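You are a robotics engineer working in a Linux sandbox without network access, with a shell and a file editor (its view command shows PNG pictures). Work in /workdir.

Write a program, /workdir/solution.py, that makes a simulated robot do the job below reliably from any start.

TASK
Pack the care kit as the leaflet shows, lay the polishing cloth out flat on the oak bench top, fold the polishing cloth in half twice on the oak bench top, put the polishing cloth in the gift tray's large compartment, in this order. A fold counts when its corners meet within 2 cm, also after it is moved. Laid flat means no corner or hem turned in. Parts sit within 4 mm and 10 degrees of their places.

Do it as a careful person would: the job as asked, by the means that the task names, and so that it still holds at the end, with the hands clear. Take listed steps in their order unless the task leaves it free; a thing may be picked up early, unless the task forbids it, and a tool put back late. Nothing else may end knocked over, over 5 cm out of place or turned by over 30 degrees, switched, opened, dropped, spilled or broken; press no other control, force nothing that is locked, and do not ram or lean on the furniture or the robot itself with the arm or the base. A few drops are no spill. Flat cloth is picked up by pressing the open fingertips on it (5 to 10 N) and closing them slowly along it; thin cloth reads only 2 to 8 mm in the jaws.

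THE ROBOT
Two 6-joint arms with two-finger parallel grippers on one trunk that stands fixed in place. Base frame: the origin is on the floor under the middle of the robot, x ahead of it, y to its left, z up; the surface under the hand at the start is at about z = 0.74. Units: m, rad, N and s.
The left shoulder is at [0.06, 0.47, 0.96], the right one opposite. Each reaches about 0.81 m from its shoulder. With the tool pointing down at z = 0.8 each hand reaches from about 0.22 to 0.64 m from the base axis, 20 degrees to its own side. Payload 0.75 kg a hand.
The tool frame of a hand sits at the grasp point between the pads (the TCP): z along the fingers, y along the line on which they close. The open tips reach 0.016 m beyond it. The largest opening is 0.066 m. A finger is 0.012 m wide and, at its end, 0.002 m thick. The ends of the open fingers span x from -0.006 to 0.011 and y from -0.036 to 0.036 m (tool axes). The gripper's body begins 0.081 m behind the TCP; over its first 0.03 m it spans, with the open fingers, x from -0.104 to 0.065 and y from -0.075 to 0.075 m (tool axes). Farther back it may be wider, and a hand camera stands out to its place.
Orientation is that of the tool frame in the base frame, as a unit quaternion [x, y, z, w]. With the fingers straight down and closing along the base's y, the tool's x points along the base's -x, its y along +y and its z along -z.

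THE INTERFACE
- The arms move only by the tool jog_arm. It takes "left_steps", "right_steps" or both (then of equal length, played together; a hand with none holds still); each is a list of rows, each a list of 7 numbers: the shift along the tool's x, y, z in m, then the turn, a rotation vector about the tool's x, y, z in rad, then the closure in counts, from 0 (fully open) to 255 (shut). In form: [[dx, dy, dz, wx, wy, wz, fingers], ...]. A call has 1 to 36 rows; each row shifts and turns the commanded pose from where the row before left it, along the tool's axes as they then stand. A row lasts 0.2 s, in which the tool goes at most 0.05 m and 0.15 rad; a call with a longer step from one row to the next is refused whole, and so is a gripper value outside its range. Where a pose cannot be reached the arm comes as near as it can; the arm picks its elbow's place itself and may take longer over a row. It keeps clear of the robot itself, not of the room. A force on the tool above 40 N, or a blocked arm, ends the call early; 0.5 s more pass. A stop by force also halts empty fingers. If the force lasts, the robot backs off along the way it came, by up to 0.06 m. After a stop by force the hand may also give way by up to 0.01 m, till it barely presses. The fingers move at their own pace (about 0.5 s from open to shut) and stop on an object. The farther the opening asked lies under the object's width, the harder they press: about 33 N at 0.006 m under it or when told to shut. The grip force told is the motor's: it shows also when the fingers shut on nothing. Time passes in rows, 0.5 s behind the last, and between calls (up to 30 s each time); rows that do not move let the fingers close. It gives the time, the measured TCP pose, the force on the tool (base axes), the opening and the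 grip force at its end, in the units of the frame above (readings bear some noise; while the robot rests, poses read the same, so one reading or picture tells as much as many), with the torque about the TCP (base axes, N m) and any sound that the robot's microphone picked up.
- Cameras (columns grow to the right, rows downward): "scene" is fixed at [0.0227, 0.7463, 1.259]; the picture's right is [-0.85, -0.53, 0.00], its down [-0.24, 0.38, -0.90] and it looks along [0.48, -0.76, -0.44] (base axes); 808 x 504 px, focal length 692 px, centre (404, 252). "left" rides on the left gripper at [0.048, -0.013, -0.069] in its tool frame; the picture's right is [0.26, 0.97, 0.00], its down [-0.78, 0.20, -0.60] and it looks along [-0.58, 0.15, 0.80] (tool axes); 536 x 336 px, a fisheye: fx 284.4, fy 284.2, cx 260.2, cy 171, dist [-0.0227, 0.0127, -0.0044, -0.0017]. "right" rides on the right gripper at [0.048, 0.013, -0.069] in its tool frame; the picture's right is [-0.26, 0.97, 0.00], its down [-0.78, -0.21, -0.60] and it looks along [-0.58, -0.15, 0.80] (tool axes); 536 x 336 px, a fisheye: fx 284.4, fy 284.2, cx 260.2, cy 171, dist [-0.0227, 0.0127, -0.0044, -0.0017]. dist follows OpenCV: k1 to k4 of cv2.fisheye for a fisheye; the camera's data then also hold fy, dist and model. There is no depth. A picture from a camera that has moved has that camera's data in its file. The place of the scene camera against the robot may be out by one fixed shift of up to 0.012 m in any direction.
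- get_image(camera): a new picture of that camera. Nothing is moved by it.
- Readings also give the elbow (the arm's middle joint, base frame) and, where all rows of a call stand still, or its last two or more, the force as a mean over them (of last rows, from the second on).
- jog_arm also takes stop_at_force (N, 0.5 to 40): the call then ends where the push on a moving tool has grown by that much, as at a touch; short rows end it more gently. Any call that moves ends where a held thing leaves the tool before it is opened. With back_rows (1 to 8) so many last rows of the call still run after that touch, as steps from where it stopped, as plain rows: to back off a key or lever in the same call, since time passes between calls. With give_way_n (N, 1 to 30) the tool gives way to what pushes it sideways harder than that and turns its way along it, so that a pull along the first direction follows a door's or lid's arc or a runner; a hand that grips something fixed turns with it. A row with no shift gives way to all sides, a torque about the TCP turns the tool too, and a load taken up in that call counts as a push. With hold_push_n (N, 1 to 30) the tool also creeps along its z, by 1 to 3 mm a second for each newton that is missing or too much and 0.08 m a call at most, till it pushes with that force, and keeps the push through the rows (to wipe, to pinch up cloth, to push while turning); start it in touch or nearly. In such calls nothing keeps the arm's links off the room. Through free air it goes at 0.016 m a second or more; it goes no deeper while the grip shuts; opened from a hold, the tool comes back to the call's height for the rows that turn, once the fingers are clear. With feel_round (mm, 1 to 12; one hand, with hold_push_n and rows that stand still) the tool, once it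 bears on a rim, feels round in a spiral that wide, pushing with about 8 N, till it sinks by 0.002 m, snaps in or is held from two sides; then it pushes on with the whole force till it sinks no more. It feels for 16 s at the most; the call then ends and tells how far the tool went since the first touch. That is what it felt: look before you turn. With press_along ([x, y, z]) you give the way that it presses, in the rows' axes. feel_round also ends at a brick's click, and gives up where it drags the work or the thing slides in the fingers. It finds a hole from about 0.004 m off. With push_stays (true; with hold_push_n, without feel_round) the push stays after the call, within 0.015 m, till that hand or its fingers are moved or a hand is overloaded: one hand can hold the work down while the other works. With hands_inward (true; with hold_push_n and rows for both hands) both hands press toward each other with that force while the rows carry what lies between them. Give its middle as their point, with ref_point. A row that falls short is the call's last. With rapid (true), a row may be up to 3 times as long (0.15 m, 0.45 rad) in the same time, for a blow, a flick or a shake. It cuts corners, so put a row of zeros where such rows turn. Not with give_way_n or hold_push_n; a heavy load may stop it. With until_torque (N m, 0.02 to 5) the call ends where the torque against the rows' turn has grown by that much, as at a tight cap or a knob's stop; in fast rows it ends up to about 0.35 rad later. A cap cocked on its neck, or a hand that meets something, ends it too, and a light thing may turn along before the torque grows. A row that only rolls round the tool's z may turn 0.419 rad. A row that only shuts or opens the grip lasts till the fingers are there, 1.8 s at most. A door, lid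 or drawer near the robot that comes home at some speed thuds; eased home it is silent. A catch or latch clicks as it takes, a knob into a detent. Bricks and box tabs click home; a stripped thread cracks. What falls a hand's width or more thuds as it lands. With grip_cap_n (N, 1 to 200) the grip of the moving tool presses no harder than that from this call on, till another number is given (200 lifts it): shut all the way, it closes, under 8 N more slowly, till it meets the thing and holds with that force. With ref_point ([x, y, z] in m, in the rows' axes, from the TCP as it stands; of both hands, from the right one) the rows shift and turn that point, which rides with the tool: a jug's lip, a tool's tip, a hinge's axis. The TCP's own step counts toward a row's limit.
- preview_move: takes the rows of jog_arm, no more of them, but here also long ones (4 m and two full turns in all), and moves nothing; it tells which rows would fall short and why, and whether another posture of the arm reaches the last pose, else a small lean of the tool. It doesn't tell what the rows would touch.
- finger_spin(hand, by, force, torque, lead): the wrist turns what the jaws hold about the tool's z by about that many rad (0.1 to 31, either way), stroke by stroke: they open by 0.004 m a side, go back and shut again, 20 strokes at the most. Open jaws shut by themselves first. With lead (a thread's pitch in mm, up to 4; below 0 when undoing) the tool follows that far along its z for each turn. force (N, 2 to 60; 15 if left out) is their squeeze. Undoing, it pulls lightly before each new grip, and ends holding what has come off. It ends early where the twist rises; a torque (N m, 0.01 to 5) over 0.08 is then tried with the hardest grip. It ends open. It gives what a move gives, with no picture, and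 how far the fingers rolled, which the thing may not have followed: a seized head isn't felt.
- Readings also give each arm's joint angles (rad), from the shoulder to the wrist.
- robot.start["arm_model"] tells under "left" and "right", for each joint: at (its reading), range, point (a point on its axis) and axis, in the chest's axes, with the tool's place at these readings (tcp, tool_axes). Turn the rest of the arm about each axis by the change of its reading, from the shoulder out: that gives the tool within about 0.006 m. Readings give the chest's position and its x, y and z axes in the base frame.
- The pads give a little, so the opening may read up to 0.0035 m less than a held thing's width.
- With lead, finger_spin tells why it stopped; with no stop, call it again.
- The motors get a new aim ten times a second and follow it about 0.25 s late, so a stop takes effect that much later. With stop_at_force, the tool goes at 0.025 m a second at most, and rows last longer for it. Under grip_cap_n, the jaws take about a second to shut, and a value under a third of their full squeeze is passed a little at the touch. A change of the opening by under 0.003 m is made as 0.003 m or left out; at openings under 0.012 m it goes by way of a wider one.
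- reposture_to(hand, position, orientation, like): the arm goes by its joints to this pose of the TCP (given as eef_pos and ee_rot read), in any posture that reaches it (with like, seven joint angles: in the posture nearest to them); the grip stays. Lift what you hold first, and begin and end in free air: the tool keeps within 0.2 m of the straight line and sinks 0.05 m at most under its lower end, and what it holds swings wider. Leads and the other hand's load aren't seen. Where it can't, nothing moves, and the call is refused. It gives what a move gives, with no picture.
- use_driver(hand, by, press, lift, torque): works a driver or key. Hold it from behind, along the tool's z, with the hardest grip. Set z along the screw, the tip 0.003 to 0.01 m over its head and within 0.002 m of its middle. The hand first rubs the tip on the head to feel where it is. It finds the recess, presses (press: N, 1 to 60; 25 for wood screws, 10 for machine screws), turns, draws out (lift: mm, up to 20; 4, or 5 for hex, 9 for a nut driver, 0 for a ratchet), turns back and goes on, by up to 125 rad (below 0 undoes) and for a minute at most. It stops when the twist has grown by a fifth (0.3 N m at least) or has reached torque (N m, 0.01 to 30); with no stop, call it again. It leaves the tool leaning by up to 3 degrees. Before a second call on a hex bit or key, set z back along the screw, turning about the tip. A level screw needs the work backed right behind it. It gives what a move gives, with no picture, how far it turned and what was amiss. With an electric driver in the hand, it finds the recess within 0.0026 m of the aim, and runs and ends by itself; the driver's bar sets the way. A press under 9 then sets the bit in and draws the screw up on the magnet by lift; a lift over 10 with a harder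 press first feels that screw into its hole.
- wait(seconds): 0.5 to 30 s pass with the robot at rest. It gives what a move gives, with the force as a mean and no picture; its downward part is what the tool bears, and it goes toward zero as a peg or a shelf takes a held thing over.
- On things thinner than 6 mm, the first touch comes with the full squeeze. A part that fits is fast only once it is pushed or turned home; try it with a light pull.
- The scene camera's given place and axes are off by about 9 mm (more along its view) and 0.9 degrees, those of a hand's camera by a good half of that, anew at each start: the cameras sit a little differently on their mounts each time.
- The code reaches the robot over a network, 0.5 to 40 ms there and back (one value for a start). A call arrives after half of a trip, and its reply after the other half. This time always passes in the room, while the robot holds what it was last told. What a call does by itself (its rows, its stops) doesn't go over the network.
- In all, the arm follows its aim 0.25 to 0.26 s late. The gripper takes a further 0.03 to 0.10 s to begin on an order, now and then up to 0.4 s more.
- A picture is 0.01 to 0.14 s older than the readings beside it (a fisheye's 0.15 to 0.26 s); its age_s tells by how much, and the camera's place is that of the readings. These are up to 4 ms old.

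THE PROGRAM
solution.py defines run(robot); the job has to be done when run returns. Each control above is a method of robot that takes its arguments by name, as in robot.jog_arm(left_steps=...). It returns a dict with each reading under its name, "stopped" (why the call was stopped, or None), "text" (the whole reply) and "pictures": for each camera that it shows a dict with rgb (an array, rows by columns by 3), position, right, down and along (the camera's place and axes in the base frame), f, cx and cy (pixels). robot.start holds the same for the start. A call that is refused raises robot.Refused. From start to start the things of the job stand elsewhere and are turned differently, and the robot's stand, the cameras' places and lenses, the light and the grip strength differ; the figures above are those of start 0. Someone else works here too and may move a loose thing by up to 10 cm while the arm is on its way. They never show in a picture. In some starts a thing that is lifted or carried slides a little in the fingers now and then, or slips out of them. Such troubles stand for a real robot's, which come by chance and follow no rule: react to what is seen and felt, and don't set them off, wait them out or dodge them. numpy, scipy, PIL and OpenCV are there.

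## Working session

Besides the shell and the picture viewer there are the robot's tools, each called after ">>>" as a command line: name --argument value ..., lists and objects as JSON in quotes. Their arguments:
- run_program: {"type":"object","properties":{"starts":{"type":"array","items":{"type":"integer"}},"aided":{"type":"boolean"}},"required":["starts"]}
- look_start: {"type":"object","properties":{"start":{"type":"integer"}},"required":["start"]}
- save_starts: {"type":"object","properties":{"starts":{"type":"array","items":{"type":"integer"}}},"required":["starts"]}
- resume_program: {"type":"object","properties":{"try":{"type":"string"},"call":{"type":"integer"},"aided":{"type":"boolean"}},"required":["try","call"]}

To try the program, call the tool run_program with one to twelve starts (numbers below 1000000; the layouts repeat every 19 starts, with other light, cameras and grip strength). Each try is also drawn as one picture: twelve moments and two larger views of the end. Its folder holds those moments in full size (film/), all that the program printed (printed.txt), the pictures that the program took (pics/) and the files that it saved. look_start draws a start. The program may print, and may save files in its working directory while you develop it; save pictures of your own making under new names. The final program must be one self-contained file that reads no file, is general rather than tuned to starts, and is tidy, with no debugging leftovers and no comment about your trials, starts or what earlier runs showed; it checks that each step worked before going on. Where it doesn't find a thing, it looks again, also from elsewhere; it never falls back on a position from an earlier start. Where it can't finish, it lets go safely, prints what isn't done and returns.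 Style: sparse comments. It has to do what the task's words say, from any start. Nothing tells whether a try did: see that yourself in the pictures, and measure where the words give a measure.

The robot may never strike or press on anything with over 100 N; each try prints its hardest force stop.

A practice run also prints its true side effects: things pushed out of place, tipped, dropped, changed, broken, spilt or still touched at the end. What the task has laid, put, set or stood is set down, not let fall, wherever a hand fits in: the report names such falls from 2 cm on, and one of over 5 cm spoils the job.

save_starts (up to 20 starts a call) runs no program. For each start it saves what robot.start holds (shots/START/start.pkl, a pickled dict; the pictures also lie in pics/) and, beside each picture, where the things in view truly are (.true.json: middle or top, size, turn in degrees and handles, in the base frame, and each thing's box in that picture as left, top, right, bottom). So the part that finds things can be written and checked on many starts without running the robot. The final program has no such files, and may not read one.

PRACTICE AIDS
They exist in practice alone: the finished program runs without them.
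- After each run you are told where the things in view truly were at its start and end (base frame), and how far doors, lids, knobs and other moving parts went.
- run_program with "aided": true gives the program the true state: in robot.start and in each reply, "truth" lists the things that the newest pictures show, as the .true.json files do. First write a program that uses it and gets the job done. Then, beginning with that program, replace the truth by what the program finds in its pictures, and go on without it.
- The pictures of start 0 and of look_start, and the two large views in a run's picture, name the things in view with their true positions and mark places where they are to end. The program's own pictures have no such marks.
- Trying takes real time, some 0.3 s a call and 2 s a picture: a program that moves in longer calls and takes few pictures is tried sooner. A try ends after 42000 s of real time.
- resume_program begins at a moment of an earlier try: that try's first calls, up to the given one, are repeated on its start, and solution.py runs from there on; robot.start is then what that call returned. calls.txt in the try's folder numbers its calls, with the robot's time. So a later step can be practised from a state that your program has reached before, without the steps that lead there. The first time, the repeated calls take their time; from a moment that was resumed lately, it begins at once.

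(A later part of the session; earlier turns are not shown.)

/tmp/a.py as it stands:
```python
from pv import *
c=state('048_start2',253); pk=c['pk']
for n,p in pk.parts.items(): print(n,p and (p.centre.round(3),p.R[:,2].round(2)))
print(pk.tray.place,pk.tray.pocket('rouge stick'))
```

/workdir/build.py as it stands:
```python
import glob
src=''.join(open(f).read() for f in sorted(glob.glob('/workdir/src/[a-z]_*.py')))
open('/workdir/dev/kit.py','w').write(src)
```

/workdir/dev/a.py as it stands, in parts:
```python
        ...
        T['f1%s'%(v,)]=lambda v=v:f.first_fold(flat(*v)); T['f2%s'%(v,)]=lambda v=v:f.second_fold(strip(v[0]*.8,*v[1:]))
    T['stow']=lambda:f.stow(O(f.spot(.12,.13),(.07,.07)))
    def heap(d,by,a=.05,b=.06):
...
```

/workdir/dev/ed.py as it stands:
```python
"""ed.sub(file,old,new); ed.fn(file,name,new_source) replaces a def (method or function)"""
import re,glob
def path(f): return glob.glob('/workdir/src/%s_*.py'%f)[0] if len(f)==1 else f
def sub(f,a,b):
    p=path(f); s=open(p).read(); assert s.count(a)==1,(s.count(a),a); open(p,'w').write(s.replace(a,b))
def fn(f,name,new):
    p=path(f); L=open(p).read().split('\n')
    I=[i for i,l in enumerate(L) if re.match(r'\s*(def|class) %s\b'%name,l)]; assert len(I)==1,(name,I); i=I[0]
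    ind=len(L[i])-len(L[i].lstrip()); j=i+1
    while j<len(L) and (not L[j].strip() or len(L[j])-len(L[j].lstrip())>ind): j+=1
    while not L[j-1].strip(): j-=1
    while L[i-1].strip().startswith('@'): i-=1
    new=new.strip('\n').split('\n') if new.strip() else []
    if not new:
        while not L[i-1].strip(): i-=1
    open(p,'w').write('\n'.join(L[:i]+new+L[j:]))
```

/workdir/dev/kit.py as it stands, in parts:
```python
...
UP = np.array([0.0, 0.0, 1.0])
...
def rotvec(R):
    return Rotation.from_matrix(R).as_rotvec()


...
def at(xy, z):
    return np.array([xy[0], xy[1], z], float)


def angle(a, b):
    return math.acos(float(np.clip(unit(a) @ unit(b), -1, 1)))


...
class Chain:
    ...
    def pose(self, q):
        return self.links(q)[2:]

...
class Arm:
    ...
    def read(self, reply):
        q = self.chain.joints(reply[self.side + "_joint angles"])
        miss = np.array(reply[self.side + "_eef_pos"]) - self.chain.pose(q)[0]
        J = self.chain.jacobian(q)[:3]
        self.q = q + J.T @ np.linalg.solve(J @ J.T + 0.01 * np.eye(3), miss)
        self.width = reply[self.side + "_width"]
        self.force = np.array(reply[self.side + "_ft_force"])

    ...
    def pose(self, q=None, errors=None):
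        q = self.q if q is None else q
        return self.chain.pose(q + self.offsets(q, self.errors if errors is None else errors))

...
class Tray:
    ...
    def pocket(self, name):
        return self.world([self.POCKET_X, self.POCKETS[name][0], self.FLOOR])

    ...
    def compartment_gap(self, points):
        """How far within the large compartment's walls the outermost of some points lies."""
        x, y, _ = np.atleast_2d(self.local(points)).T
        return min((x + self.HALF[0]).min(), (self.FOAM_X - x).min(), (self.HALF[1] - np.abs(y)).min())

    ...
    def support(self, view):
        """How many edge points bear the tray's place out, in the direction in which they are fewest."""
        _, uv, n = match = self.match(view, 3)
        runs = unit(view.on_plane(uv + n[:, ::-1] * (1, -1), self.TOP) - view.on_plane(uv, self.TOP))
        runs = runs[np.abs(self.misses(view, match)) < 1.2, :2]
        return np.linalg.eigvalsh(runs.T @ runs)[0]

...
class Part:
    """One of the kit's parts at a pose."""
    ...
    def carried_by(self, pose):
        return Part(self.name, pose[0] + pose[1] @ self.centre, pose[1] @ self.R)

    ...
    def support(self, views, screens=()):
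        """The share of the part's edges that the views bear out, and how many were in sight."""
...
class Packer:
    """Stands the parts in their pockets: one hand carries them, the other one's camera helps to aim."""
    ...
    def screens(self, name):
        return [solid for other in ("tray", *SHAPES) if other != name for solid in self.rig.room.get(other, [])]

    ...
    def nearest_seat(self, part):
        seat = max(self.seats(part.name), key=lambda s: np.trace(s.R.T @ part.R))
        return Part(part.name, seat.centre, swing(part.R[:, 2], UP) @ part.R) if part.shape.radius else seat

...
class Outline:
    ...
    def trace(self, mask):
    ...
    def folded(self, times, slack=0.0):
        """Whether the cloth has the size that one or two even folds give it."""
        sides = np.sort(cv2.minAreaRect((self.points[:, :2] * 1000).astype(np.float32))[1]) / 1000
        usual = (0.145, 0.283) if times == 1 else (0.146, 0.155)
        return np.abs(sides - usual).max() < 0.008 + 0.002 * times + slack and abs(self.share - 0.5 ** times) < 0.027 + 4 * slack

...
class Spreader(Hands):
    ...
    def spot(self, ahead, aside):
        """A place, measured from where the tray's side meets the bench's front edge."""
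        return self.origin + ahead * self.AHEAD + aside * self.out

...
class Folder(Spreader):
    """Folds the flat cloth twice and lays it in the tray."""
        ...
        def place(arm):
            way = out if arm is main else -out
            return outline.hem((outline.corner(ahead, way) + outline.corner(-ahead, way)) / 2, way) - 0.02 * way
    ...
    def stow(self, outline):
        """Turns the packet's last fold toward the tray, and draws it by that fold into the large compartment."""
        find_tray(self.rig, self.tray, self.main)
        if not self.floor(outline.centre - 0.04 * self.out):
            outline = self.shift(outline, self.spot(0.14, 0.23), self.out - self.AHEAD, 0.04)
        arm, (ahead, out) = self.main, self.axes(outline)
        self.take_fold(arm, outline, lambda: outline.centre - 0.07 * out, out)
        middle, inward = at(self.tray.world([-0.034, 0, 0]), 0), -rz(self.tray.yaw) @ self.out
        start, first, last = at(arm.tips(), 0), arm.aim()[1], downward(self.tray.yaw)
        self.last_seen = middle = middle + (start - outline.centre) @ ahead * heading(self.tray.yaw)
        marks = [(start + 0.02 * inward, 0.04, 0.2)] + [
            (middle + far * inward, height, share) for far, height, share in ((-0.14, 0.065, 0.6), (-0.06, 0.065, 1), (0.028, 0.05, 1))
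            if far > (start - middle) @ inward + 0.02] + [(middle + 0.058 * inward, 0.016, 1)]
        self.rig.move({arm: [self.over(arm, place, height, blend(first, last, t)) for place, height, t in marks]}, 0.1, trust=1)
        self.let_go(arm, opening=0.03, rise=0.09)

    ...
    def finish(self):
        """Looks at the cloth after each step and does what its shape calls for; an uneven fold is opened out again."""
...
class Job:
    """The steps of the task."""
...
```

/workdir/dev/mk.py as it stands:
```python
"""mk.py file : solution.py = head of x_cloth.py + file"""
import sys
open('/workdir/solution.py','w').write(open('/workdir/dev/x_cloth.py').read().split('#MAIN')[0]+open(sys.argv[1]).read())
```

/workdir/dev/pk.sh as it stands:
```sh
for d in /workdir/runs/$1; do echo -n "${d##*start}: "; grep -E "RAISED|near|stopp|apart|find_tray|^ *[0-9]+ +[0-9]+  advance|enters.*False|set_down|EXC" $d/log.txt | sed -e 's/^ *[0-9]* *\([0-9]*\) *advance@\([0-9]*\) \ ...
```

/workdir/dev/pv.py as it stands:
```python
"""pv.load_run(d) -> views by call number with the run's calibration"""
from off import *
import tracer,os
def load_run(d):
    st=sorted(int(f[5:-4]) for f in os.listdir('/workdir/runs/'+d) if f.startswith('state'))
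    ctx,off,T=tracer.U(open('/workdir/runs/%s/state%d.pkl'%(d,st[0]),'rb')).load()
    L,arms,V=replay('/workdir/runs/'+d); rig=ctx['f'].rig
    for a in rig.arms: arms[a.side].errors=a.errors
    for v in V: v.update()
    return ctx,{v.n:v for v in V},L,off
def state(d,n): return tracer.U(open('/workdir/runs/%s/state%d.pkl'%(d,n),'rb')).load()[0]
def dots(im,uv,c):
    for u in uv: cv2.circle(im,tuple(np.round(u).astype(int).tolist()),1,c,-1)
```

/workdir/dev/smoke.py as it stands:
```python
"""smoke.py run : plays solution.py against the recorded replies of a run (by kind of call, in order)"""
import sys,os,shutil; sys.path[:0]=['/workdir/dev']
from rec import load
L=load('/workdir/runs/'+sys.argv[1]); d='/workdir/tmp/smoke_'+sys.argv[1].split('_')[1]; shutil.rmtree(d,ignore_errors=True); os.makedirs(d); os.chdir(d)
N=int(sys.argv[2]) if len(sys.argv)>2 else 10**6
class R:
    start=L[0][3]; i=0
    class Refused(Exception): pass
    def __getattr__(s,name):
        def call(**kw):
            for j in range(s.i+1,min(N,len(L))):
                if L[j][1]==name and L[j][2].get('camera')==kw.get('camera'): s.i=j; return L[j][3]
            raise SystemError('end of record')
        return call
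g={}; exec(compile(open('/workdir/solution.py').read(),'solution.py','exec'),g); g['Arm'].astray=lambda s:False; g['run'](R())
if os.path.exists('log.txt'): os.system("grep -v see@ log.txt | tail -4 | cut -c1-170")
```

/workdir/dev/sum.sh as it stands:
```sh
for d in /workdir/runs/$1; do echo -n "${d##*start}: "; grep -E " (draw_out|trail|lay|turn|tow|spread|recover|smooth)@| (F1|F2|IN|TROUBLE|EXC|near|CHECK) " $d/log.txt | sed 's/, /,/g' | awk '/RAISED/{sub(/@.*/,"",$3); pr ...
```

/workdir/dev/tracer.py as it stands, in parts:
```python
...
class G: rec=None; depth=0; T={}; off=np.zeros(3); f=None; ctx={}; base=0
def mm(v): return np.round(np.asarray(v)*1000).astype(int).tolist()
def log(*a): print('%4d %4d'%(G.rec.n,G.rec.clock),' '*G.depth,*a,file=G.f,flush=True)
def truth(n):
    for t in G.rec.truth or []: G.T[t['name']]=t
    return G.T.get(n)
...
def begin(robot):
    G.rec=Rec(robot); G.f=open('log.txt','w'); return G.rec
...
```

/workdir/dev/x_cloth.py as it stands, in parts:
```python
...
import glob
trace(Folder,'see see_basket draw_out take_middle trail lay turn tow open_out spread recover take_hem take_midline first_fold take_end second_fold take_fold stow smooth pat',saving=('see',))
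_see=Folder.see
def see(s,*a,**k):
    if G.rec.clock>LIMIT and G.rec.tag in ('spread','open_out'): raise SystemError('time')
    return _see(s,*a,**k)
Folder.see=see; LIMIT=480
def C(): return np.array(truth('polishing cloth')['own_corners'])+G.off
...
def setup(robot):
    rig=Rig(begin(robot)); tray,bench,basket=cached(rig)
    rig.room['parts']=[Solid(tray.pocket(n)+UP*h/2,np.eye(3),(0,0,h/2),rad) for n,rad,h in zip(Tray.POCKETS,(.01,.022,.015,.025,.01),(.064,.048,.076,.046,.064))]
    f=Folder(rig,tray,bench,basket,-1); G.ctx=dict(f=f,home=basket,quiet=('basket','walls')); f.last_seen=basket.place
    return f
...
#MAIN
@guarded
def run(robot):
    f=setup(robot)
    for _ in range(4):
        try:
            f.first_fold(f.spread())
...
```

```bash
cd /workdir/dev; python3 ../build.py; sed -i 's/^SL=.17/import kit; kit.find_tray=lambda *a:None/' a.py; time python3 a.py 'f2|stow|pat'
```

```text
5 pat {'tray': 3}
5 stow {'tray': 3}
14 pat {'tray': 3}
14 stow a pose is out of reach ('right', 1, [371, -77, 778], 'from', array([ 0.99,  1.16,  0.59, -0.26,  1.92,  1.05]), 'to', None) [('stow', 2323), ('take_fold', 2240), ('move', 590)]
real	0m4.423s
user	0m4.538s
sys	0m0.088s
```

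```bash
cd /workdir; ls runs | tail -5; ls -la runs/101_start14 | head -30; cat runs/101_start14/printed.txt | head -30; df -h /workdir | tail -1; du -sh runs; free -g | head -2; sed -n 110,135p src/e_tray.py; cat src/g_bench.py
```

```text
111_start16
111_start17
111_start3
111_start4
111_start7
total 1652
drwxr-xr-x   4 agent agent    4096 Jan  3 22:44 .
drwxr-xr-x 310 agent agent   12288 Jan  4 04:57 ..
-rw-r--r--   1 agent agent   10679 Jan  1  1970 calls.txt
drwxr-xr-x   2 agent agent    4096 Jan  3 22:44 film
-rw-r--r--   1 agent agent 1517714 Jan  1  1970 film.png
drwxr-xr-x   2 agent agent   16384 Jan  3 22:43 pics
-rw-r--r--   1 agent agent       0 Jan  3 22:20 printed.txt
-rw-r--r--   1 agent agent  120856 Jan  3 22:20 solution.py
/dev/vda        252G  8.4G   73G  11% /
6.6G	runs
               total        used        free      shared  buff/cache   available
Mem:               3           0           3           0           0           3
    def follow(self, views):
        """Keeps the tray's place up to date; gives the views fitted to it, or None if they do not show it."""
        def guesses():
            yield before, (8, 5, 3)
            yield before, (20, 12, 8, 8, 5, 3)
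            yield (Tray.find(views) or self).place, (20, 12, 8, 8, 5, 3)
        before = self.place
        best = 8, before, None
        for self.place, reaches in guesses():
            for reach in reaches:
                self.place = self.place + self.motion(views, reach, (0.01, 0.01, 0, 0, 0, 0.03))[[0, 1, 5]]
            fitted = [self.registered(copy.copy(view)) for view in views]
            support = sum(self.support(a) for a, b in zip(fitted, views) if norm(a.c - b.c) < 0.007) / len(views) ** 0.5
            best = max(best, (support, self.place, fitted), key=lambda option: option[0])
            if support > 20:
                break
        _, self.place, fitted = best
        return fitted

    def registered(self, view):
        for reach in (self.tolerance(view), 6, 4, 3):
            motion = self.motion([view], reach, (0.002,) * 3 + (0.004,) * 3)
            back, middle = rot(-motion[3:]), at(self.place, self.TOP)
            view.c, view.R = middle + back @ (view.c - middle - motion[:3]), back @ view.R
        return view



def mosaic(plan, views, z, measure):
    """The mean of a measure of colour over all views of the plane at height z."""
    total, count = np.zeros((2, *plan.shape), np.float32)
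    for view in views:
        colours, seen = plan.lay(view, z)
        total += seen * measure(colours)
        count += seen
    return total / np.maximum(count, 1)


def fit_box(plan, image, half, filled=True):
    """The place and yaw at which a rectangle, or its rim alone, best matches an image, and how well."""
    size = math.ceil((norm(half) + 0.02) / plan.cell)
    grid = plan.cell * np.dstack(np.meshgrid(*[np.arange(-size, size + 1)] * 2))

    def fit(yaw):
        gap = (np.abs(grid @ rz(yaw)[:2, :2]) - half).max(-1) / plan.cell
        body, rim = np.clip(0.5 - gap, 0, 1), np.clip(1 - np.abs(gap) / (3 if filled else 1.5), 0, 1)
        kernel = (body / body.sum() / 2 + rim * (2 * body - 1) / rim.sum()) if filled else rim / rim.sum()
        score = cv2.filter2D(image.astype(np.float32), -1, kernel.astype(np.float32), borderType=cv2.BORDER_CONSTANT)
        k = np.unravel_index(np.argmax(score), score.shape)
        return float(score[k]), yaw, tuple(plan.xy[k])
    rough = max(fit(yaw) for yaw in np.arange(-math.pi / 2, math.pi / 2, 0.06))[1]
    score, yaw, place = max(fit(rough + turn) for turn in np.arange(-0.05, 0.051, 0.01))
    return at(place, 0), yaw, score


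class Bench:
    """The bench's edges and what stands on it besides the kit."""
    PLAN = Plan((0.1, -0.95), (1.15, 0.95), 0.004)
    LEAFLET, BOARD = np.array([0.0965, 0.21, 0.1325]), np.array([0.15, 0.0375, 0.004])

    def __init__(self, views, tray):
        plan = self.PLAN
        wood = mosaic(plan, views, BENCH_Z, is_wood)
        lit = mosaic(plan, views, BENCH_Z, lambda c: is_wood(c) & (c[..., 0] > 125))
        x, y = plan.xy[0, :, 0], plan.xy[:, 0, 1]
        self.front = self.ends(x, lit.mean(0), tray.footprint(0.015)[:, 0])[0]
        self.back = self.ends(x, np.percentile(wood, 85, axis=0), tray.footprint()[:, 0])[1]
        right, left = self.ends(y, wood[:, x > self.front].mean(1), tray.footprint(0.2)[:, 1])
        self.sides = {-1: right, 1: left}
        self.solids = {"walls": [Solid((0.7, y + side * 0.1, 1), np.eye(3), (1, 0.1, 1)) for side, y in self.sides.items()]}
        covered = (wood < 0.2) & plan.fill([(self.front, right), (self.back, right), (self.back, left), (self.front, left)])
        covered &= ~plan.fill(tray.footprint(0.004))
        place, yaw, score = fit_box(plan, covered * (1 - 0.3 * x), self.LEAFLET[:2] - (0.02, 0))
        if score > 0.4:
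            place += 0.02 * heading(yaw)
            lean = math.atan2(self.LEAFLET[0], self.LEAFLET[2])
            self.solids["leaflet"] = [
                Solid(at(place, BENCH_Z + self.LEAFLET[2]), rz(yaw) @ ry(lean), (0.003, 0.213, norm(self.LEAFLET[::2]))),
                Solid(at(place + 0.06 * heading(yaw), BENCH_Z), rz(yaw), (0.05, 0.213, self.LEAFLET[2]))]
            covered &= ~plan.fill(rectangle(place + 0.2 * heading(yaw), yaw, self.LEAFLET[:2] + (0.205, 0.06)))
        bulky = morph(morph(covered, cv2.MORPH_CLOSE, 2), cv2.MORPH_OPEN, 16)
        raised = mosaic(plan, views, BENCH_Z + 2 * self.BOARD[2], is_wood) < 0.3
        place, yaw, score = fit_box(plan, raised & morph(covered & ~bulky, cv2.MORPH_DILATE, 3), self.BOARD[:2] - 0.004)
        if score > 0.5:
            self.solids["board"] = [Solid(at(place, BENCH_Z + self.BOARD[2]), rz(yaw), self.BOARD)]
        count, labels = cv2.connectedComponents(bulky.astype(np.uint8))
        cloth, self.solids["clutter"] = mosaic(plan, views, BENCH_Z, is_cloth), []
        for k in range(1, count):
            if cloth[labels == k].mean() < 0.1:
                middle, size, degrees = cv2.minAreaRect((plan.xy[labels == k] * 1000).astype(np.float32))
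                self.solids["clutter"].append(Solid(at(np.array(middle) / 1000, BENCH_Z), rz(math.radians(degrees)),
                                                    (size[0] / 2000 + 0.03, size[1] / 2000 + 0.03, 0.08)))

    @staticmethod
    def ends(places, wood, within):
        """Where the wood begins and ends on either side of a stretch."""
        rise = ndimage.gaussian_filter1d(wood, 1, order=1)
        return places[np.argmax(rise * (places < within.min()))], places[np.argmin(rise * (places > within.max()))]


class Basket:
    """The basket that holds the cloth at first."""
    RIM, HEIGHT = np.array([0.093, 0.098]), 0.06

    def __init__(self, place, yaw):
        self.place, self.yaw = place, yaw

    @classmethod
    def find(cls, views, near, facing=0.0):
        plan = Plan(near[:2] - 0.25, near[:2] + 0.25, 0.002)
        light = mosaic(plan, views, BENCH_Z + cls.HEIGHT - 0.001, lambda c: c[..., 2])
        ridge = light - cv2.morphologyEx(light, cv2.MORPH_OPEN, disc(3))
        place, yaw, score = fit_box(plan, np.minimum(ridge / 15, 1), cls.RIM, filled=False)
        return cls(place, facing + wrap(4 * (yaw - facing)) / 4) if score > 0.45 else None

    def footprint(self, margin=0.0):
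        return rectangle(self.place, self.yaw, self.RIM + margin)

    def solids(self):
        return walls(self.place, self.yaw, self.RIM + 0.003, self.HEIGHT, 0.007)
```

```bash
cd /workdir/dev; sed -i "s/T\['stow'\]=lambda:f.stow(O(f.spot(.12,.13),(.07,.07)))/T.update({'stow%s'%(v,):(lambda v=v:f.stow(O(f.spot(.14+v[0],.23+v[1]),(.07,.07),v[2]))) for v in itertools.product((-.03,.03),(-.03,.03),(-.25,.25))})/" a.py; python3 a.py stow
python3 - <<'EOF'
s=open('x_cloth.py').read()
head=s.split('#MAIN')[0]
head=head.replace("second_fold take_fold stow smooth pat'","second_fold take_fold stow smooth pat shift take_corners move_basket finish'")
head=head.replace("""    return _see(s,*a,**k)
Folder.see=see; LIMIT=480""","""    o=_see(s,*a,**k); t=G.ctx.pop('after',None)
    if t:
        (pairs if t=='F1' else f2)(t); z=np.sort(cv2.minAreaRect((o.points[:,:2]*1000).astype(np.float32))[1]); ok=o.folded(1 if t=='F1' else 2,.012*(t=='IN'))
        log('size' if ok else 'CHECK',z.round().astype(int).tolist(),'%.2f'%o.share,'gap %d'%(1000*s.tray.compartment_gap(o.points)) if t=='IN' else '')
    return o
Folder.see=see; LIMIT=700
for n,t in dict(first_fold='F1',second_fold='F2',stow='IN',pat='IN').items():
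    def w(fn,t=t):
        def g(*a): fn(*a); G.ctx['after']=t
        return g
    setattr(Folder,n,w(getattr(Folder,n)))""")
open('x_cloth.py','w').write(head+"""#MAIN
@guarded
def run(robot):
    setup(robot).finish()
""")
open('x_job.py','w').write('''
LIMIT=1e9
def pst():
    n=G.ctx.get('name'); t=truth(n)
    return '' if not t else 'T%s t%d'%(mm(np.array(t['centre'])+G.off-[0,0,.74]),t['tilt'])
Part.brief=lambda p:'%s t%.1f'%(mm(p.centre-[0,0,.74]),math.degrees(angle(p.R[:,2],UP)))
_adv=Packer.advance
def adv(s,n): G.ctx['name']=n; return _adv(s,n)
Packer.advance=adv
_w=Packer.watch
def watch(s):
    h0=s.held; t0=s.tray.place.copy(); r=_w(s); p=s.held.carried_by(s.arm.pose()); foot=p.centre-p.R[:,2]*p.shape.half[2]*np.sign(p.R[2,2]); se=s.nearest_seat(p)
    log('  miss',((foot-s.tray.pocket(p.name))*1000).round(1),'rot',np.degrees(rotvec(p.R@se.R.T)).round(1),'dheld',((s.held.centre-h0.centre)*1000).round(1),'%.1f'%math.degrees(angle(s.held.R[:,2],h0.R[:,2])),'dtray',((s.tray.place-t0)*1000).round(1)); return r
Packer.watch=watch
_pl=Packer.plan
def plan(s,p):
    g,k=_pl(s,p); log('  plan kind',k,'lean %.0f'%math.degrees(angle(g[0][1][:,2],-UP)),'slant %.0f'%math.degrees(angle(g[2].R[:,2],-UP)),'held',mm(g[2].centre)); return g,k
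Packer.plan=plan
_cf=Packer.confirm
def confirm(s,names,views):
    _cf(s,names,views); log('  kit' if set(names)<=s.done else 'KIT',*['%s %s %.2f'%(n[:3],mm(s.parts[n].centre-s.nearest_seat(s.parts[n]).centre),s.parts[n].support(views,s.screens(n))[0]) for n in names])
Packer.confirm=confirm
trace(Packer,'advance locate take enters insert set_down release pack',saving=('advance',),state=pst)
_init=Job.__init__
def init(s,rig):
    _init(s,rig); G.ctx=dict(f=s,job=s,quiet=('board','basket','walls'))
    if truth('gift tray'): G.off=at(s.tray.place[:2]-truth('gift tray')['centre'][:2],0)
Job.__init__=init
#JOB
@guarded
def run(robot):
    kit.run(begin(robot)); log('END')
''')
EOF
python3 mk.py x_job.py; ls ../runs | grep -E "^05[0-2]"; time python3 smoke.py 052_start$(ls ../runs | grep ^052 | head -1 | sed 's/.*start//'); cat ../tmp/smoke_start*/log.txt | grep -i "kit" | tail
```

```text
5 stow(-0.03, -0.03, -0.25) {'tray': 3}
5 stow(-0.03, -0.03, 0.25) {'tray': 3}
5 stow(-0.03, 0.03, -0.25) {'tray': 3}
5 stow(-0.03, 0.03, 0.25) {'tray': 3}
5 stow(0.03, -0.03, -0.25) a pose is out of reach ('right', 0, [444, -156, 765], 'from', array([ 0.78,  1.19,  0.64, -0.23,  1.83,  0.97]), 'to', None) [('stow', 2323), ('take_fold', 2241), ('move', 590)]
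5 stow(0.03, -0.03, 0.25) {'tray': 3}
5 stow(0.03, 0.03, -0.25) {'tray': 3}
5 stow(0.03, 0.03, 0.25) {'tray': 3}
14 stow(-0.03, -0.03, -0.25) {'tray': 4}
14 stow(-0.03, -0.03, 0.25) {'tray': 4}
14 stow(-0.03, 0.03, -0.25) {'tray': 4}
14 stow(-0.03, 0.03, 0.25) {'tray': 4}
14 stow(0.03, -0.03, -0.25) a pose is out of reach ('right', 1, [441, -150, 778], 'from', array([ 0.78,  1.16,  0.59, -0.24,  1.93,  1.09]), 'to', None) [('stow', 2323), ('take_fold', 2240), ('move', 590)]
14 stow(0.03, -0.03, 0.25) {'tray': 4}
14 stow(0.03, 0.03, -0.25) {'tray': 4}
14 stow(0.03, 0.03, 0.25) {'tray': 4}
050_start21
050_start27
050_start32
050_start34
051_start23
051_start27
051_start28
051_start32
051_start34
051_start37
052_start27
052_start32
052_start37
 221  326      kit rou [0, -2, 1] 0.11
 221  326   advance@191 rouge stick  w30.4/66.1 T[517, 175, 37] t0
 222  326  pack@40 RAISED SystemError('end of record')
 223  326  EXC SystemError('end of record') [('run', 81), ('run', 2423), ('clear_hands', 2408), ('park', 680), ('go', 675), ('follow', 68), ('follow', 584), ('play', 32),
Not done: packing the care kit (end of record)
  70  105      kit buf [2, 1, 1] 0.56
 104  157      kit pol [0, 0, 1] 0.14
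 137  202      kit gem [0, -1, 1] 0.54
 172  248      kit sil [0, -1, 1] 0.49
 221  326      kit rou [0, -2, 1] 0.11
real	0m29.378s
user	0m30.981s
sys	0m0.181s
```

```bash
cd /workdir/dev; python3 - <<'EOF'
from ed import *
sub('m','self.spot(0.14, 0.23)','self.spot(0.125, 0.235)')
EOF
python3 ../build.py; sed -i 's/f.spot(.14+v\[0\],.23+v\[1\])/f.spot(.125+v[0],.235+v[1])/' a.py; python3 a.py stow | grep -v tray; python3 mk.py x_job.py; cp x_cloth.py /tmp/xc.py; cp ../solution.py /tmp/sj.py; cp x_cloth.py ../solution.py; python3 smoke.py 111_start3; cp /tmp/sj.py ../solution.py
```

```text
  32  406    draw_out@11 RAISED SystemError('end of record')
  32  406   spread@4 RAISED SystemError('end of record')
  32  406  finish@0 RAISED SystemError('end of record')
  32  406  EXC SystemError('end of record') [('run', 53), ('finish', 2363), ('spread', 2126), ('draw_out', 1938), ('move_basket', 1913), ('see_basket', 1899), ('sweep', 9
```

>>> run_program --starts '[100,101,102,103,104,105]' --aided true

```text
start 100: the program ran to its end; ended at 1963 s after 1110 calls; force stops 0; side effects: none; picture: runs/112_start100/film.png
truly, at the start (base frame, m): silver dip jar middle [0.326, 0.266, 0.772], turned 96.0 degrees; gem wash bottle middle [0.583, 0.298, 0.786], turned 19.0 degrees; rouge stick middle [0.394, 0.249, 0.78], turned 176.0 degrees; polish stick middle [0.406, 0.348, 0.75], turned 2.0 degrees; buffing block middle [0.524, 0.285, 0.771], turned 37.0 degrees; polishing cloth middle [0.583, -0.443, 0.759], its own corners [[0.709, -0.42, 0.781], [0.555, -0.325, 0.745], [0.458, -0.453, 0.745], [0.619, -0.54, 0.747]], 41% lying open; oak bench top top [0.645, 0.085, 0.74], turned -90.0 degrees; gift tray's large compartment top [0.396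, 0.085, 0.745], turned -90.0 degrees; gift tray middle [0.43, 0.085, 0.753], turned -90.0 degrees; care goods board middle [0.453, 0.269, 0.744], turned -88.0 degrees
truly, at the end (base frame, m): silver dip jar middle [0.518, 0.128, 0.769], turned 174.0 degrees; gem wash bottle middle [0.518, 0.077, 0.783], turned -30.0 degrees; rouge stick middle [0.518, 0.174, 0.777], turned 158.0 degrees; polish stick middle [0.516, -0.005, 0.777], turned -179.0 degrees; buffing block middle [0.518, 0.033, 0.768], turned 89.0 degrees; polishing cloth middle [0.483, -0.215, 0.744], its own corners [[0.361, -0.073, 0.754], [0.596, -0.104, 0.741], [0.584, -0.317, 0.741], [0.344, -0.345, 0.75]], 91% lying open; oak bench top top [0.645, 0.085, 0.74], turned -90.0 degrees; gift tray's large compartment top [0.394, 0.085, 0.745], turned -90.0 degrees; care goods board middle [0.453, 0.269, 0.744], turned -88.0 degrees; small basket middle [0.577, -0.438, 0.77], turned -127.0 degrees; teal t-shirt middle [0.627, 0.63, 0.766], its own corners (two of the hem, then the upper outer ends) [[0.604, 0.685, 0.746], [0.651, 0.66, 0.742], [0.593, 0.621, 0.741], [0.773, 0.632, 0.747]], the middle of its top edge [0.665, 0.591, 0.742], 20% lying open
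Not done: packing the care kit (not in its pocket: buffing block, silver dip jar)
Not done: folding the cloth and putting it in the tray (the cloth does not lie flat)

start 101: the program ran to its end; ended at 916 s after 530 calls; force stops 0; side effects: none; picture: runs/112_start101/film.png
truly, at the start (base frame, m): silver dip jar middle [0.397, 0.268, 0.772], turned -91.0 degrees; gem wash bottle middle [0.582, 0.235, 0.757], turned -102.0 degrees; rouge stick middle [0.452, 0.318, 0.772], turned 114.0 degrees; polish stick middle [0.323, 0.208, 0.768], turned 129.0 degrees; buffing block middle [0.283, 0.32, 0.768], turned -52.0 degrees; polishing cloth middle [0.525, -0.379, 0.759], its own corners [[0.608, -0.281, 0.781], [0.429, -0.306, 0.745], [0.435, -0.465, 0.745], [0.614, -0.431, 0.747]], 40% lying open; oak bench top top [0.595, 0.085, 0.74], turned -90.0 degrees; gift tray's large compartment top [0.346, 0.085, 0.745], turned -90.0 degrees; care goods board middle [0.394, 0.269, 0.744], turned -91.0 degrees; gift tray middle [0.38, 0.085, 0.753], turned -90.0 degrees; care kit leaflet middle [0.736, 0.131, 0.873], turned -79.0 degrees; small basket middle [0.522, -0.378, 0.77], turned -88.0 degrees
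truly, at the end (base frame, m): silver dip jar middle [0.396, 0.269, 0.772], turned -91.0 degrees; gem wash bottle middle [0.502, 0.408, 0.755], turned -92.0 degrees; rouge stick middle [0.452, 0.318, 0.772], turned 114.0 degrees; polish stick middle [0.47, -0.005, 0.777], turned 162.0 degrees; buffing block middle [0.468, 0.034, 0.768], turned 90.0 degrees; polishing cloth middle [0.351, 0.092, 0.75], its own corners [[0.296, 0.013, 0.747], [0.296, 0.02, 0.764], [0.296, 0.022, 0.762], [0.301, 0.017, 0.753]], 26% lying open; oak bench top top [0.595, 0.085, 0.74], turned -90.0 degrees; gift tray's large compartment top [0.345, 0.086, 0.745], turned -90.0 degrees; care goods board middle [0.392, 0.269, 0.744], turned -91.0 degrees; small basket middle [0.52, -0.38, 0.77], turned -88.0 degrees; gift tray middle [0.379, 0.086, 0.753], turned -90.0 degrees
Not done: packing the care kit (the gem wash bottle cannot be set down)
Not done: folding the cloth and putting it in the tray (the cloth's folds do not come out even)
Not done: the last check of the care kit (the gem wash bottle cannot be set down)

start 102: the program ran to its end; ended at 1050 s after 595 calls; force stops 0; side effects: none; picture: runs/112_start102/film.png
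truly, at the start (base frame, m): silver dip jar middle [0.443, 0.265, 0.772], turned -90.0 degrees; gem wash bottle middle [0.558, 0.294, 0.786], turned 25.0 degrees; rouge stick middle [0.544, 0.214, 0.772], turned -174.0 degrees; polish stick middle [0.38, 0.206, 0.77], turned 6.0 degrees; buffing block middle [0.326, 0.265, 0.771], turned -90.0 degrees; polishing cloth middle [0.691, -0.315, 0.759], its own corners [[0.796, -0.241, 0.781], [0.616, -0.22, 0.745], [0.582, -0.377, 0.745], [0.764, -0.387, 0.747]], 40% lying open; oak bench top top [0.645, 0.085, 0.74], turned -90.0 degrees; gift tray's large compartment top [0.396, 0.085, 0.745], turned -90.0 degrees; gift tray middle [0.43, 0.085, 0.753], turned -90.0 degrees; care goods board middle [0.44, 0.265, 0.744], turned -90.0 degrees
truly, at the end (base frame, m): silver dip jar middle [0.519, 0.129, 0.769], turned -121.0 degrees; gem wash bottle middle [0.519, 0.079, 0.783], turned 8.0 degrees; rouge stick middle [0.52, 0.176, 0.777], turned 177.0 degrees; polish stick middle [0.519, -0.003, 0.777], turned 38.0 degrees; buffing block middle [0.519, 0.034, 0.768], turned 90.0 degrees; polishing cloth middle [0.394, 0.09, 0.753], its own corners [[0.332, 0.031, 0.746], [0.322, 0.027, 0.755], [0.32, 0.031, 0.749], [0.332, 0.034, 0.747]], 24% lying open; oak bench top top [0.645, 0.085, 0.74], turned -90.0 degrees; gift tray's large compartment top [0.395, 0.086, 0.745], turned -90.0 degrees; care goods board middle [0.44, 0.265, 0.744], turned -90.0 degrees

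start 103: the program ran to its end; ended at 1946 s after 1164 calls; force stops 0; side effects: none; picture: runs/112_start103/film.png
truly, at the start (base frame, m): silver dip jar middle [0.456, 0.273, 0.772], turned -86.0 degrees; gem wash bottle middle [0.516, 0.283, 0.786], turned 179.0 degrees; rouge stick middle [0.637, 0.207, 0.75], turned -170.0 degrees; polish stick middle [0.403, 0.286, 0.78], turned 180.0 degrees; buffing block middle [0.294, 0.279, 0.769], turned -131.0 degrees; polishing cloth middle [0.633, -0.456, 0.759], its own corners [[0.699, -0.346, 0.781], [0.526, -0.401, 0.745], [0.559, -0.557, 0.745], [0.73, -0.493, 0.747]], 40% lying open; oak bench top top [0.645, 0.085, 0.74], turned -90.0 degrees; gift tray's large compartment top [0.395, 0.085, 0.745], turned -90.0 degrees; gift tray middle [0.43, 0.085, 0.753], turned -90.0 degrees; care goods board middle [0.453, 0.272, 0.744], turned -86.0 degrees
truly, at the end (base frame, m): silver dip jar middle [0.519, 0.129, 0.769], turned -93.0 degrees; gem wash bottle middle [0.518, 0.08, 0.783], turned 161.0 degrees; rouge stick middle [0.434, 0.434, 0.75], turned -96.0 degrees; polish stick middle [0.518, -0.002, 0.777], turned 100.0 degrees; buffing block middle [0.518, 0.036, 0.768], turned 90.0 degrees; polishing cloth middle [0.4, 0.095, 0.75], its own corners [[0.339, 0.022, 0.747], [0.34, 0.026, 0.752], [0.342, 0.022, 0.752], [0.348, 0.018, 0.748]], 26% lying open; oak bench top top [0.645, 0.085, 0.74], turned -90.0 degrees; gift tray's large compartment top [0.395, 0.086, 0.745], turned -90.0 degrees; care goods board middle [0.453, 0.272, 0.744], turned -86.0 degrees; small basket middle [0.624, -0.455, 0.77], turned -78.0 degrees
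Not done: packing the care kit (not in its pocket: buffing block, rouge stick)
Not done: folding the cloth and putting it in the tray (the cloth's folds do not come out even)
Not done: the last check of the care kit (not in its pocket: buffing block, silver dip jar, rouge stick)

start 104: the program ran to its end; ended at 1011 s after 612 calls; force stops 0; side effects: none; picture: runs/112_start104/film.png
truly, at the start (base frame, m): silver dip jar middle [0.3, 0.265, 0.772], turned 167.0 degrees; gem wash bottle middle [0.578, 0.233, 0.786], turned 119.0 degrees; rouge stick middle [0.497, 0.294, 0.78], turned 12.0 degrees; polish stick middle [0.57, 0.352, 0.75], turned 1.0 degrees; buffing block middle [0.378, 0.333, 0.751], turned -90.0 degrees; polishing cloth middle [0.505, -0.325, 0.759], its own corners [[0.587, -0.227, 0.781], [0.408, -0.253, 0.745], [0.416, -0.413, 0.745], [0.595, -0.376, 0.747]], 40% lying open; oak bench top top [0.645, 0.085, 0.74], turned -90.0 degrees; gift tray's large compartment top [0.396, 0.085, 0.745], turned -90.0 degrees; care goods board middle [0.44, 0.265, 0.744], turned -90.0 degrees; gift tray middle [0.43, 0.085, 0.753], turned -90.0 degrees; small basket middle [0.502, -0.324, 0.77], turned -87.0 degrees
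truly, at the end (base frame, m): silver dip jar middle [0.521, 0.128, 0.769], turned -126.0 degrees; gem wash bottle middle [0.52, 0.078, 0.783], turned 92.0 degrees; rouge stick middle [0.519, 0.175, 0.777], turned -17.0 degrees; polish stick middle [0.52, -0.004, 0.777], turned -62.0 degrees; buffing block middle [0.52, 0.035, 0.768], turned -91.0 degrees; polishing cloth middle [0.401, 0.094, 0.75], its own corners [[0.348, 0.015, 0.746], [0.34, 0.025, 0.75], [0.343, 0.02, 0.749], [0.352, 0.016, 0.748]], 26% lying open; oak bench top top [0.645, 0.085, 0.74], turned -90.0 degrees; gift tray's large compartment top [0.396, 0.085, 0.745], turned -90.0 degrees; small basket middle [0.501, -0.331, 0.77], turned -87.0 degrees; care goods board middle [0.44, 0.265, 0.744], turned -90.0 degrees; teal t-shirt middle [0.627, 0.63, 0.766], its own corners (two of the hem, then the upper outer ends) [[0.604, 0.685, 0.746], [0.651, 0.66, 0.742], [0.593, 0.621, 0.741], [0.773, 0.632, 0.747]], the middle of its top edge [0.665, 0.591, 0.742], 20% lying open
Not done: folding the cloth and putting it in the tray (the cloth's folds do not come out even)

start 105: the program ran to its end; ended at 1676 s after 1127 calls; force stops 0; side effects: none; picture: runs/112_start105/film.png
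truly, at the start (base frame, m): silver dip jar middle [0.447, 0.243, 0.772], turned -78.0 degrees; gem wash bottle middle [0.627, 0.261, 0.756], turned 88.0 degrees; rouge stick middle [0.301, 0.342, 0.75], turned 0.0 degrees; polish stick middle [0.315, 0.206, 0.77], turned 113.0 degrees; buffing block middle [0.326, 0.265, 0.771], turned -90.0 degrees; polishing cloth middle [0.592, -0.406, 0.759], its own corners [[0.633, -0.285, 0.781], [0.475, -0.374, 0.745], [0.54, -0.52, 0.745], [0.694, -0.422, 0.747]], 40% lying open; oak bench top top [0.645, 0.085, 0.74], turned -90.0 degrees; gift tray's large compartment top [0.396, 0.085, 0.745], turned -90.0 degrees; gift tray middle [0.43, 0.085, 0.753], turned -90.0 degrees; care goods board middle [0.44, 0.265, 0.744], turned -90.0 degrees
truly, at the end (base frame, m): silver dip jar middle [0.522, 0.127, 0.769], turned -53.0 degrees; gem wash bottle middle [0.522, 0.077, 0.783], turned 10.0 degrees; rouge stick middle [0.521, 0.174, 0.777], turned 119.0 degrees; polish stick middle [0.521, -0.005, 0.777], turned 150.0 degrees; buffing block middle [0.522, 0.035, 0.768], turned 90.0 degrees; polishing cloth middle [0.404, 0.095, 0.75], its own corners [[0.35, 0.017, 0.746], [0.335, 0.032, 0.755], [0.344, 0.023, 0.746], [0.357, 0.019, 0.748]], 27% lying open; oak bench top top [0.645, 0.085, 0.74], turned -90.0 degrees; gift tray's large compartment top [0.398, 0.085, 0.745], turned -90.0 degrees; care goods board middle [0.437, 0.266, 0.744], turned -90.0 degrees; small basket middle [0.586, -0.408, 0.77], turned -66.0 degrees
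Not done: packing the care kit (not in its pocket: silver dip jar)
Not done: folding the cloth and putting it in the tray (the cloth's folds do not come out even)
Not done: the last check of the care kit (not in its pocket: silver dip jar)
```

```bash
cd /workdir/dev; sh sum.sh '112_*' | cut -c1-1100; echo; sh pk.sh '112_*'; grep -h "KIT" ../runs/112_*/log.txt | cut -c1-170 | head -40
```

```text
100: {70  near left buffing block 3} draw_out35 u37 u39 u39 w98 lay98 w99 smooth99 FLAT.99(479,t764) {505  F1 [[-10,-28,-9],[-15,3,-7]]} {505  CHECK [141,289] 0.47} u50 w39 lay39 u39 recover39 w39 lay39 u39 w89 lay89 w88 w89 w90 lay90 w91 w90 w95 lay95 smooth96 smooth96 smooth97 smooth96 smooth96 w96 w96 smooth97 smooth97 smooth97 w96 lay96 smooth97 smooth97 smooth96 smooth96 smooth96 smooth97 !spread recover97 recover97 recover91 recover91 
101: {68  near left tray 2} {70  near left tray 2} draw_out35 u36 u36 w00 lay00 smooth00 w99 FLAT.99(294,t499) {320  F1 [[4,-3,-7],[-6,2,-1]]} u51 {361  F2 [[-3,5,3],[1,3,14],[2,0,16]] 7 16} u25 {390  IN [[5,4,6],[0,9,15],[0,7,17]] 9 18} recover26 recover26 recover26 recover26 recover26 recover26 recover26 recover26 recover26 recover26 recover26 recover26 recover26 
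102: {69  near left tray 3} {71  near left tray 3} draw_out36 u38 u39 u38 u39 w99 lay99 smooth99 smooth99 w00 FLAT.00(468,t794) {494  F1 [[3,-1,-2],[-3,6,-3]]} u51 {535  F2 [[-4,2,2],[-5,-6,8],[-3,-4,12]] 8 13} u24 {557  near right tray 3} {564  IN [[1,3,1],[-11,1,4],[-9,-3,10]] 12 15} {566  near right tray 3} {567  near right tray 3} {574  IN [[0,3,1],[-12,0,3],[-10,-4,9]] 12 15} recover24 recover24 recover24 
103: {211  near left rouge stick 2} {273  near left silver dip jar 2} {293  near left rouge stick 3} draw_out35 u36 u37 u37 u37 u37 u37 w00 lay00 w00 FLAT.00(652,t1074) {678  F1 [[-7,-5,-7],[-10,4,-2]]} u51 {719  F2 [[5,6,2],[1,3,6],[0,1,8]] 8 9} u26 {741  near right tray 3} {748  IN [[9,-4,1],[1,4,5],[3,0,5]] 11 12} recover26 recover26 recover26 recover26 recover26 recover26 recover26 recover26 recover26 recover26 recover26 recover26 recover26 recover26 recover26 recover26 
104: draw_out37 u38 u38 w96 lay96 smooth00 w99 FLAT.99(363,t598) {387  F1 [[0,0,-8],[-5,3,-2]]} u51 {428  F2 [[-5,-5,2],[-1,2,2],[-9,-8,5]] 13 13} u27 {450  near right tray 3} {457  IN [[4,1,2],[-5,5,3],[-8,10,4]] 15 15} recover26 recover26 recover26 recover26 recover26 recover26 recover26 recover26 recover26 recover26 recover26 recover26 recover26 recover26 recover26 recover26 
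105: {127  near left polish stick 3} {364  near left silver dip jar 2} draw_out39 u39 u40 u40 u41 w99 lay99 smooth00 w00 FLAT.00(608,t941) {632  F1 [[3,-6,-7],[-7,-3,-12]]} u50 {673  F2 [[-3,-6,0],[-2,7,2],[-9,-12,7]] 20 21} u27 {695  near right tray 2} {702  IN [[-6,6,0],[7,2,2],[-15,15,9]] 26 26} recover27 recover27 recover27 recover27 recover27 recover27 recover27 recover27 recover27 recover27 recover27 recover27 recover27 recover27 recover27 recover27 

100: near left buffing block 3;enters@92 False;pack@40 ! ('not in its pocket: buffing block, silver dip jar;stopped stopped in row 3 (right hand): the held thing left t;take_hem@580 ! ('a pose is out of reach');open_out@569 ! ('a pose is out of reach');spread@505 ! ('the cloth does not lie flat');finish@326 ! ('the cloth does not lie flat');enters@999 False;
101: near left tray 2;near left tray 2;set_down@128 ;set_down@146 ! ('the gem wash bottle cannot be set down');advance@132 ! ('the gem wash bottle cannot be set down');set_down@146 ! ('the gem wash bottle cannot be set down');advance@146 ! ('the gem wash bottle cannot be set down');set_down@146 ! ('the gem wash bottle cannot be set down');advance@146 ! ('the gem wash bottle cannot be set down');set_down@146 ! ('the gem wash bottle cannot be set down');advance@146 ! ('the gem wash bottle cannot be set down');set_down@146 ! ('the gem wash bottle cannot be set down');advance@146 ! ('the gem wash bottle cannot be set down');set_down@146 ! ('the gem wash bottle cannot be set down');advance@146 ! ('the gem wash bottle cannot be set down');set_down@146 ! ('the gem wash bottle cannot be set down');advance@146 ! ('the gem wash bottle cannot be set down');set_down@146 ! ('the gem wash bottle cannot be set down');advance@146 ! ('the gem wash bottle cannot be set down');set_down@146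 ! ('the gem wash bottle cannot be set down');pack@40 ! ('the gem wash bottle cannot be set down');set_down@146 ! ('the gem wash bottle cannot be set down');
102: near left tray 3;near left tray 3;set_down@255 ;near right tray 3;near right tray 3;near right tray 3;
103: set_down@190 ;near left rouge stick 2;set_down@208 ;set_down@226 ;arms apart -5;near left silver dip jar 2;arms apart -5;near left rouge stick 3;set_down@290 ;set_down@309 ;set_down@327 ;set_down@362 ;set_down@380 ;set_down@398 ;set_down@427 ;set_down@445 ;set_down@463 ;pack@40 ! ('not in its pocket: buffing block, rouge stick');near right tray 3;take_fold@752 ! ('a pose is out of reach');stow@748 ! ('a pose is out of reach');take_fold@762 ! ('a pose is out of reach');
104: near right tray 3;take_fold@461 ! ('a pose is out of reach');stow@457 ! ('a pose is out of reach');take_fold@471 ! ('a pose is out of reach');stow@467 ! ('a pose is out of reach');take_fold@481 ! ('a pose is out of reach');stow@477 ! ('a pose is out of reach');take_fold@491 ! ('a pose is out of reach');stow@487 ! ('a pose is out of reach');take_fold@501 ! ('a pose is out of reach');stow@497 ! ('a pose is out of reach');take_fold@511 ! ('a pose is out of reach');stow@507 ! ('a pose is out of reach');take_fold@521 ! ('a pose is out of reach');stow@517 ! ('a pose is out of reach');take_fold@531 ! ('a pose is out of reach');stow@527 ! ('a pose is out of reach');take_fold@541 ! ('a pose is out of reach');stow@537 ! ('a pose is out of reach');take_fold@551 ! ('a pose is out of reach');stow@547 ! ('a pose is out of reach');take_fold@561 ! ('a pose is out of reach');
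105: enters@93 False;near left polish stick 3;set_down@145 ;stopped stopped in row 5 (left hand): the held thing left th;take@155 ! Stopped('stopped in row 5 (left hand): the held t;advance@149 ! Stopped('stopped in row 5 (left hand): the hel;enters@267 False;near left silver dip jar 2;pack@40 ! ('not in its pocket: silver dip jar');near right tray 2;take_fold@706 ! ('a pose is out of reach');stow@702 ! ('a pose is out of reach');take_fold@716 ! ('a pose is out of reach');stow@712 ! ('a pose is out of reach');take_fold@728 ! ('a pose is out of reach');stow@724 ! ('a pose is out of reach');take_fold@738 ! ('a pose is out of reach');stow@734 ! ('a pose is out of reach');take_fold@750 ! ('a pose is out of reach');stow@746 ! ('a pose is out of reach');take_fold@762 ! ('a pose is out of reach');stow@758 ! ('a pose is out of reach');
 225  325   KIT buf [3, -3, 0] 0.74 gem [1, 0, 1] 0.78 pol [-2, 0, 1] 0.58 rou [1, 2, 0] 0.48 sil [1, 1, 5] 0.37
 269  397   KIT buf [0, -1, 14] 0.49 gem [1, 0, 1] 0.78 pol [-1, 0, 1] 0.64 rou [1, 1, 0] 0.50 sil [1, 0, 3] 0.52
 279  415   KIT buf [1, -1, 15] 0.28 gem [0, 0, 2] 0.78 pol [-1, 0, 1] 0.58 rou [-2, -2, 4] 0.32 sil [2, 0, 4] 0.47
 325  471   KIT buf [2, -2, 14] 0.28 gem [0, 0, 2] 0.61 pol [-2, 0, 1] 0.46 rou [-2, -2, 1] 0.61 sil [-2, 0, 11] 0.25
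1029 1836   KIT buf [2, -2, 15] 0.42 gem [1, 0, 1] 0.77 pol [-2, 0, 1] 0.61 rou [1, 0, 2] 0.45 sil [2, 1, 2] 0.55
1039 1855   KIT buf [1, -1, 2] 0.78 gem [0, 0, 2] 0.72 pol [0, -2, 3] 0.49 rou [0, -1, 2] 0.32 sil [2, 1, 3] 0.50
 215  317   KIT buf [0, -1, 2] 1.00 gem [0, 0, 1] 0.80 pol [-1, 1, 2] 0.61 rou [-2, -2, 4] 0.43 sil [3, 2, 5] 0.42
 225  335   KIT buf [0, -1, 1] 0.98 gem [0, 0, 1] 0.78 pol [-1, 1, 2] 0.51 rou [-1, -1, 3] 0.29 sil [2, 1, 3] 0.55
 235  353   KIT buf [0, -1, 1] 0.93 gem [0, 0, 1] 0.79 pol [-1, 1, 2] 0.54 rou [-1, -1, 2] 0.31 sil [1, 0, 5] 0.43
 234  355   KIT buf [-1, -1, 18] 0.70 gem [-1, 0, 2] 0.66 pol [-1, 2, 1] 0.51 sil [1, 0, 7] 0.28
 335  505   KIT buf [2, -1, 5] 0.68 gem [0, 0, 1] 0.69 pol [0, 1, 1] 0.43 sil [0, -3, 8] 0.26
 406  622   KIT buf [2, -1, 5] 0.74 gem [0, 0, 2] 0.77 pol [-1, 1, 1] 0.43 sil [2, 0, 1] 0.63
 471  726   KIT buf [1, 0, 9] 0.67 gem [-1, 0, 2] 0.76 pol [0, 2, 1] 0.45 sil [1, -1, 3] 0.64
 953 1599   KIT buf [1, -1, 5] 0.73 gem [0, 0, 1] 0.73 pol [0, 1, 1] 0.45 sil [2, 0, 1] 0.60
1018 1701   KIT buf [1, 0, 5] 0.84 gem [-1, 0, 2] 0.73 pol [0, 2, 1] 0.46 sil [-2, -4, 14] 0.22
1089 1816   KIT buf [1, 0, 5] 0.86 gem [0, 0, 2] 0.73 pol [0, 2, 1] 0.46 sil [-2, -3, 13] 0.18
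1163 1941   KIT buf [1, -1, 17] 0.20 gem [0, 0, 2] 0.70 pol [-1, 1, 1] 0.71 sil [-1, -2, 9] 0.21
  72  104    KIT buf [1, 3, 3] 0.37
 601  994   KIT buf [1, -1, 1] 0.94 gem [0, 0, 2] 0.77 pol [1, 1, 1] 0.55 rou [-1, -1, 1] 0.60 sil [3, -1, 1] 0.56
 330  474   KIT buf [3, 0, 3] 0.45 gem [1, 0, 2] 0.51 pol [0, 1, 1] 0.50 rou [-1, 0, 2] 0.41 sil [0, 0, 9] 0.12
 372  534   KIT buf [2, 1, 1] 0.64 gem [0, 0, 2] 0.39 pol [0, 0, 1] 0.42 rou [-1, 1, 2] 0.49 sil [0, 0, 8] 0.11
 424  601   KIT buf [1, 0, 1] 0.88 gem [0, 0, 2] 0.61 pol [0, 1, 1] 0.53 rou [-1, 0, 2] 0.47 sil [2, 0, 2] 0.39
 434  614   KIT buf [1, 1, 2] 0.93 gem [0, 0, 2] 0.59 pol [0, 1, 1] 0.51 rou [-1, 0, 1] 0.41 sil [2, -1, 2] 0.32
 928 1445   KIT buf [1, 1, 2] 0.87 gem [0, 0, 2] 0.54 pol [-1, 1, 1] 0.44 rou [-1, 0, 1] 0.37 sil [2, -1, 1] 0.43
1004 1530   KIT buf [2, -1, 5] 0.51 gem [0, 0, 2] 0.51 pol [1, 1, 1] 0.17 rou [-1, 0, 1] 0.37 sil [2, 1, 4] 0.32
1056 1596   KIT buf [1, 0, 1] 0.89 gem [0, 0, 2] 0.72 pol [0, 0, 1] 0.52 rou [-1, 0, 1] 0.61 sil [2, 0, 3] 0.38
1126 1673   KIT buf [1, 1, 1] 0.92 gem [0, 0, 2] 0.57 pol [0, 1, 1] 0.40 rou [-1, 0, 1] 0.37 sil [3, -1, 2] 0.40
```

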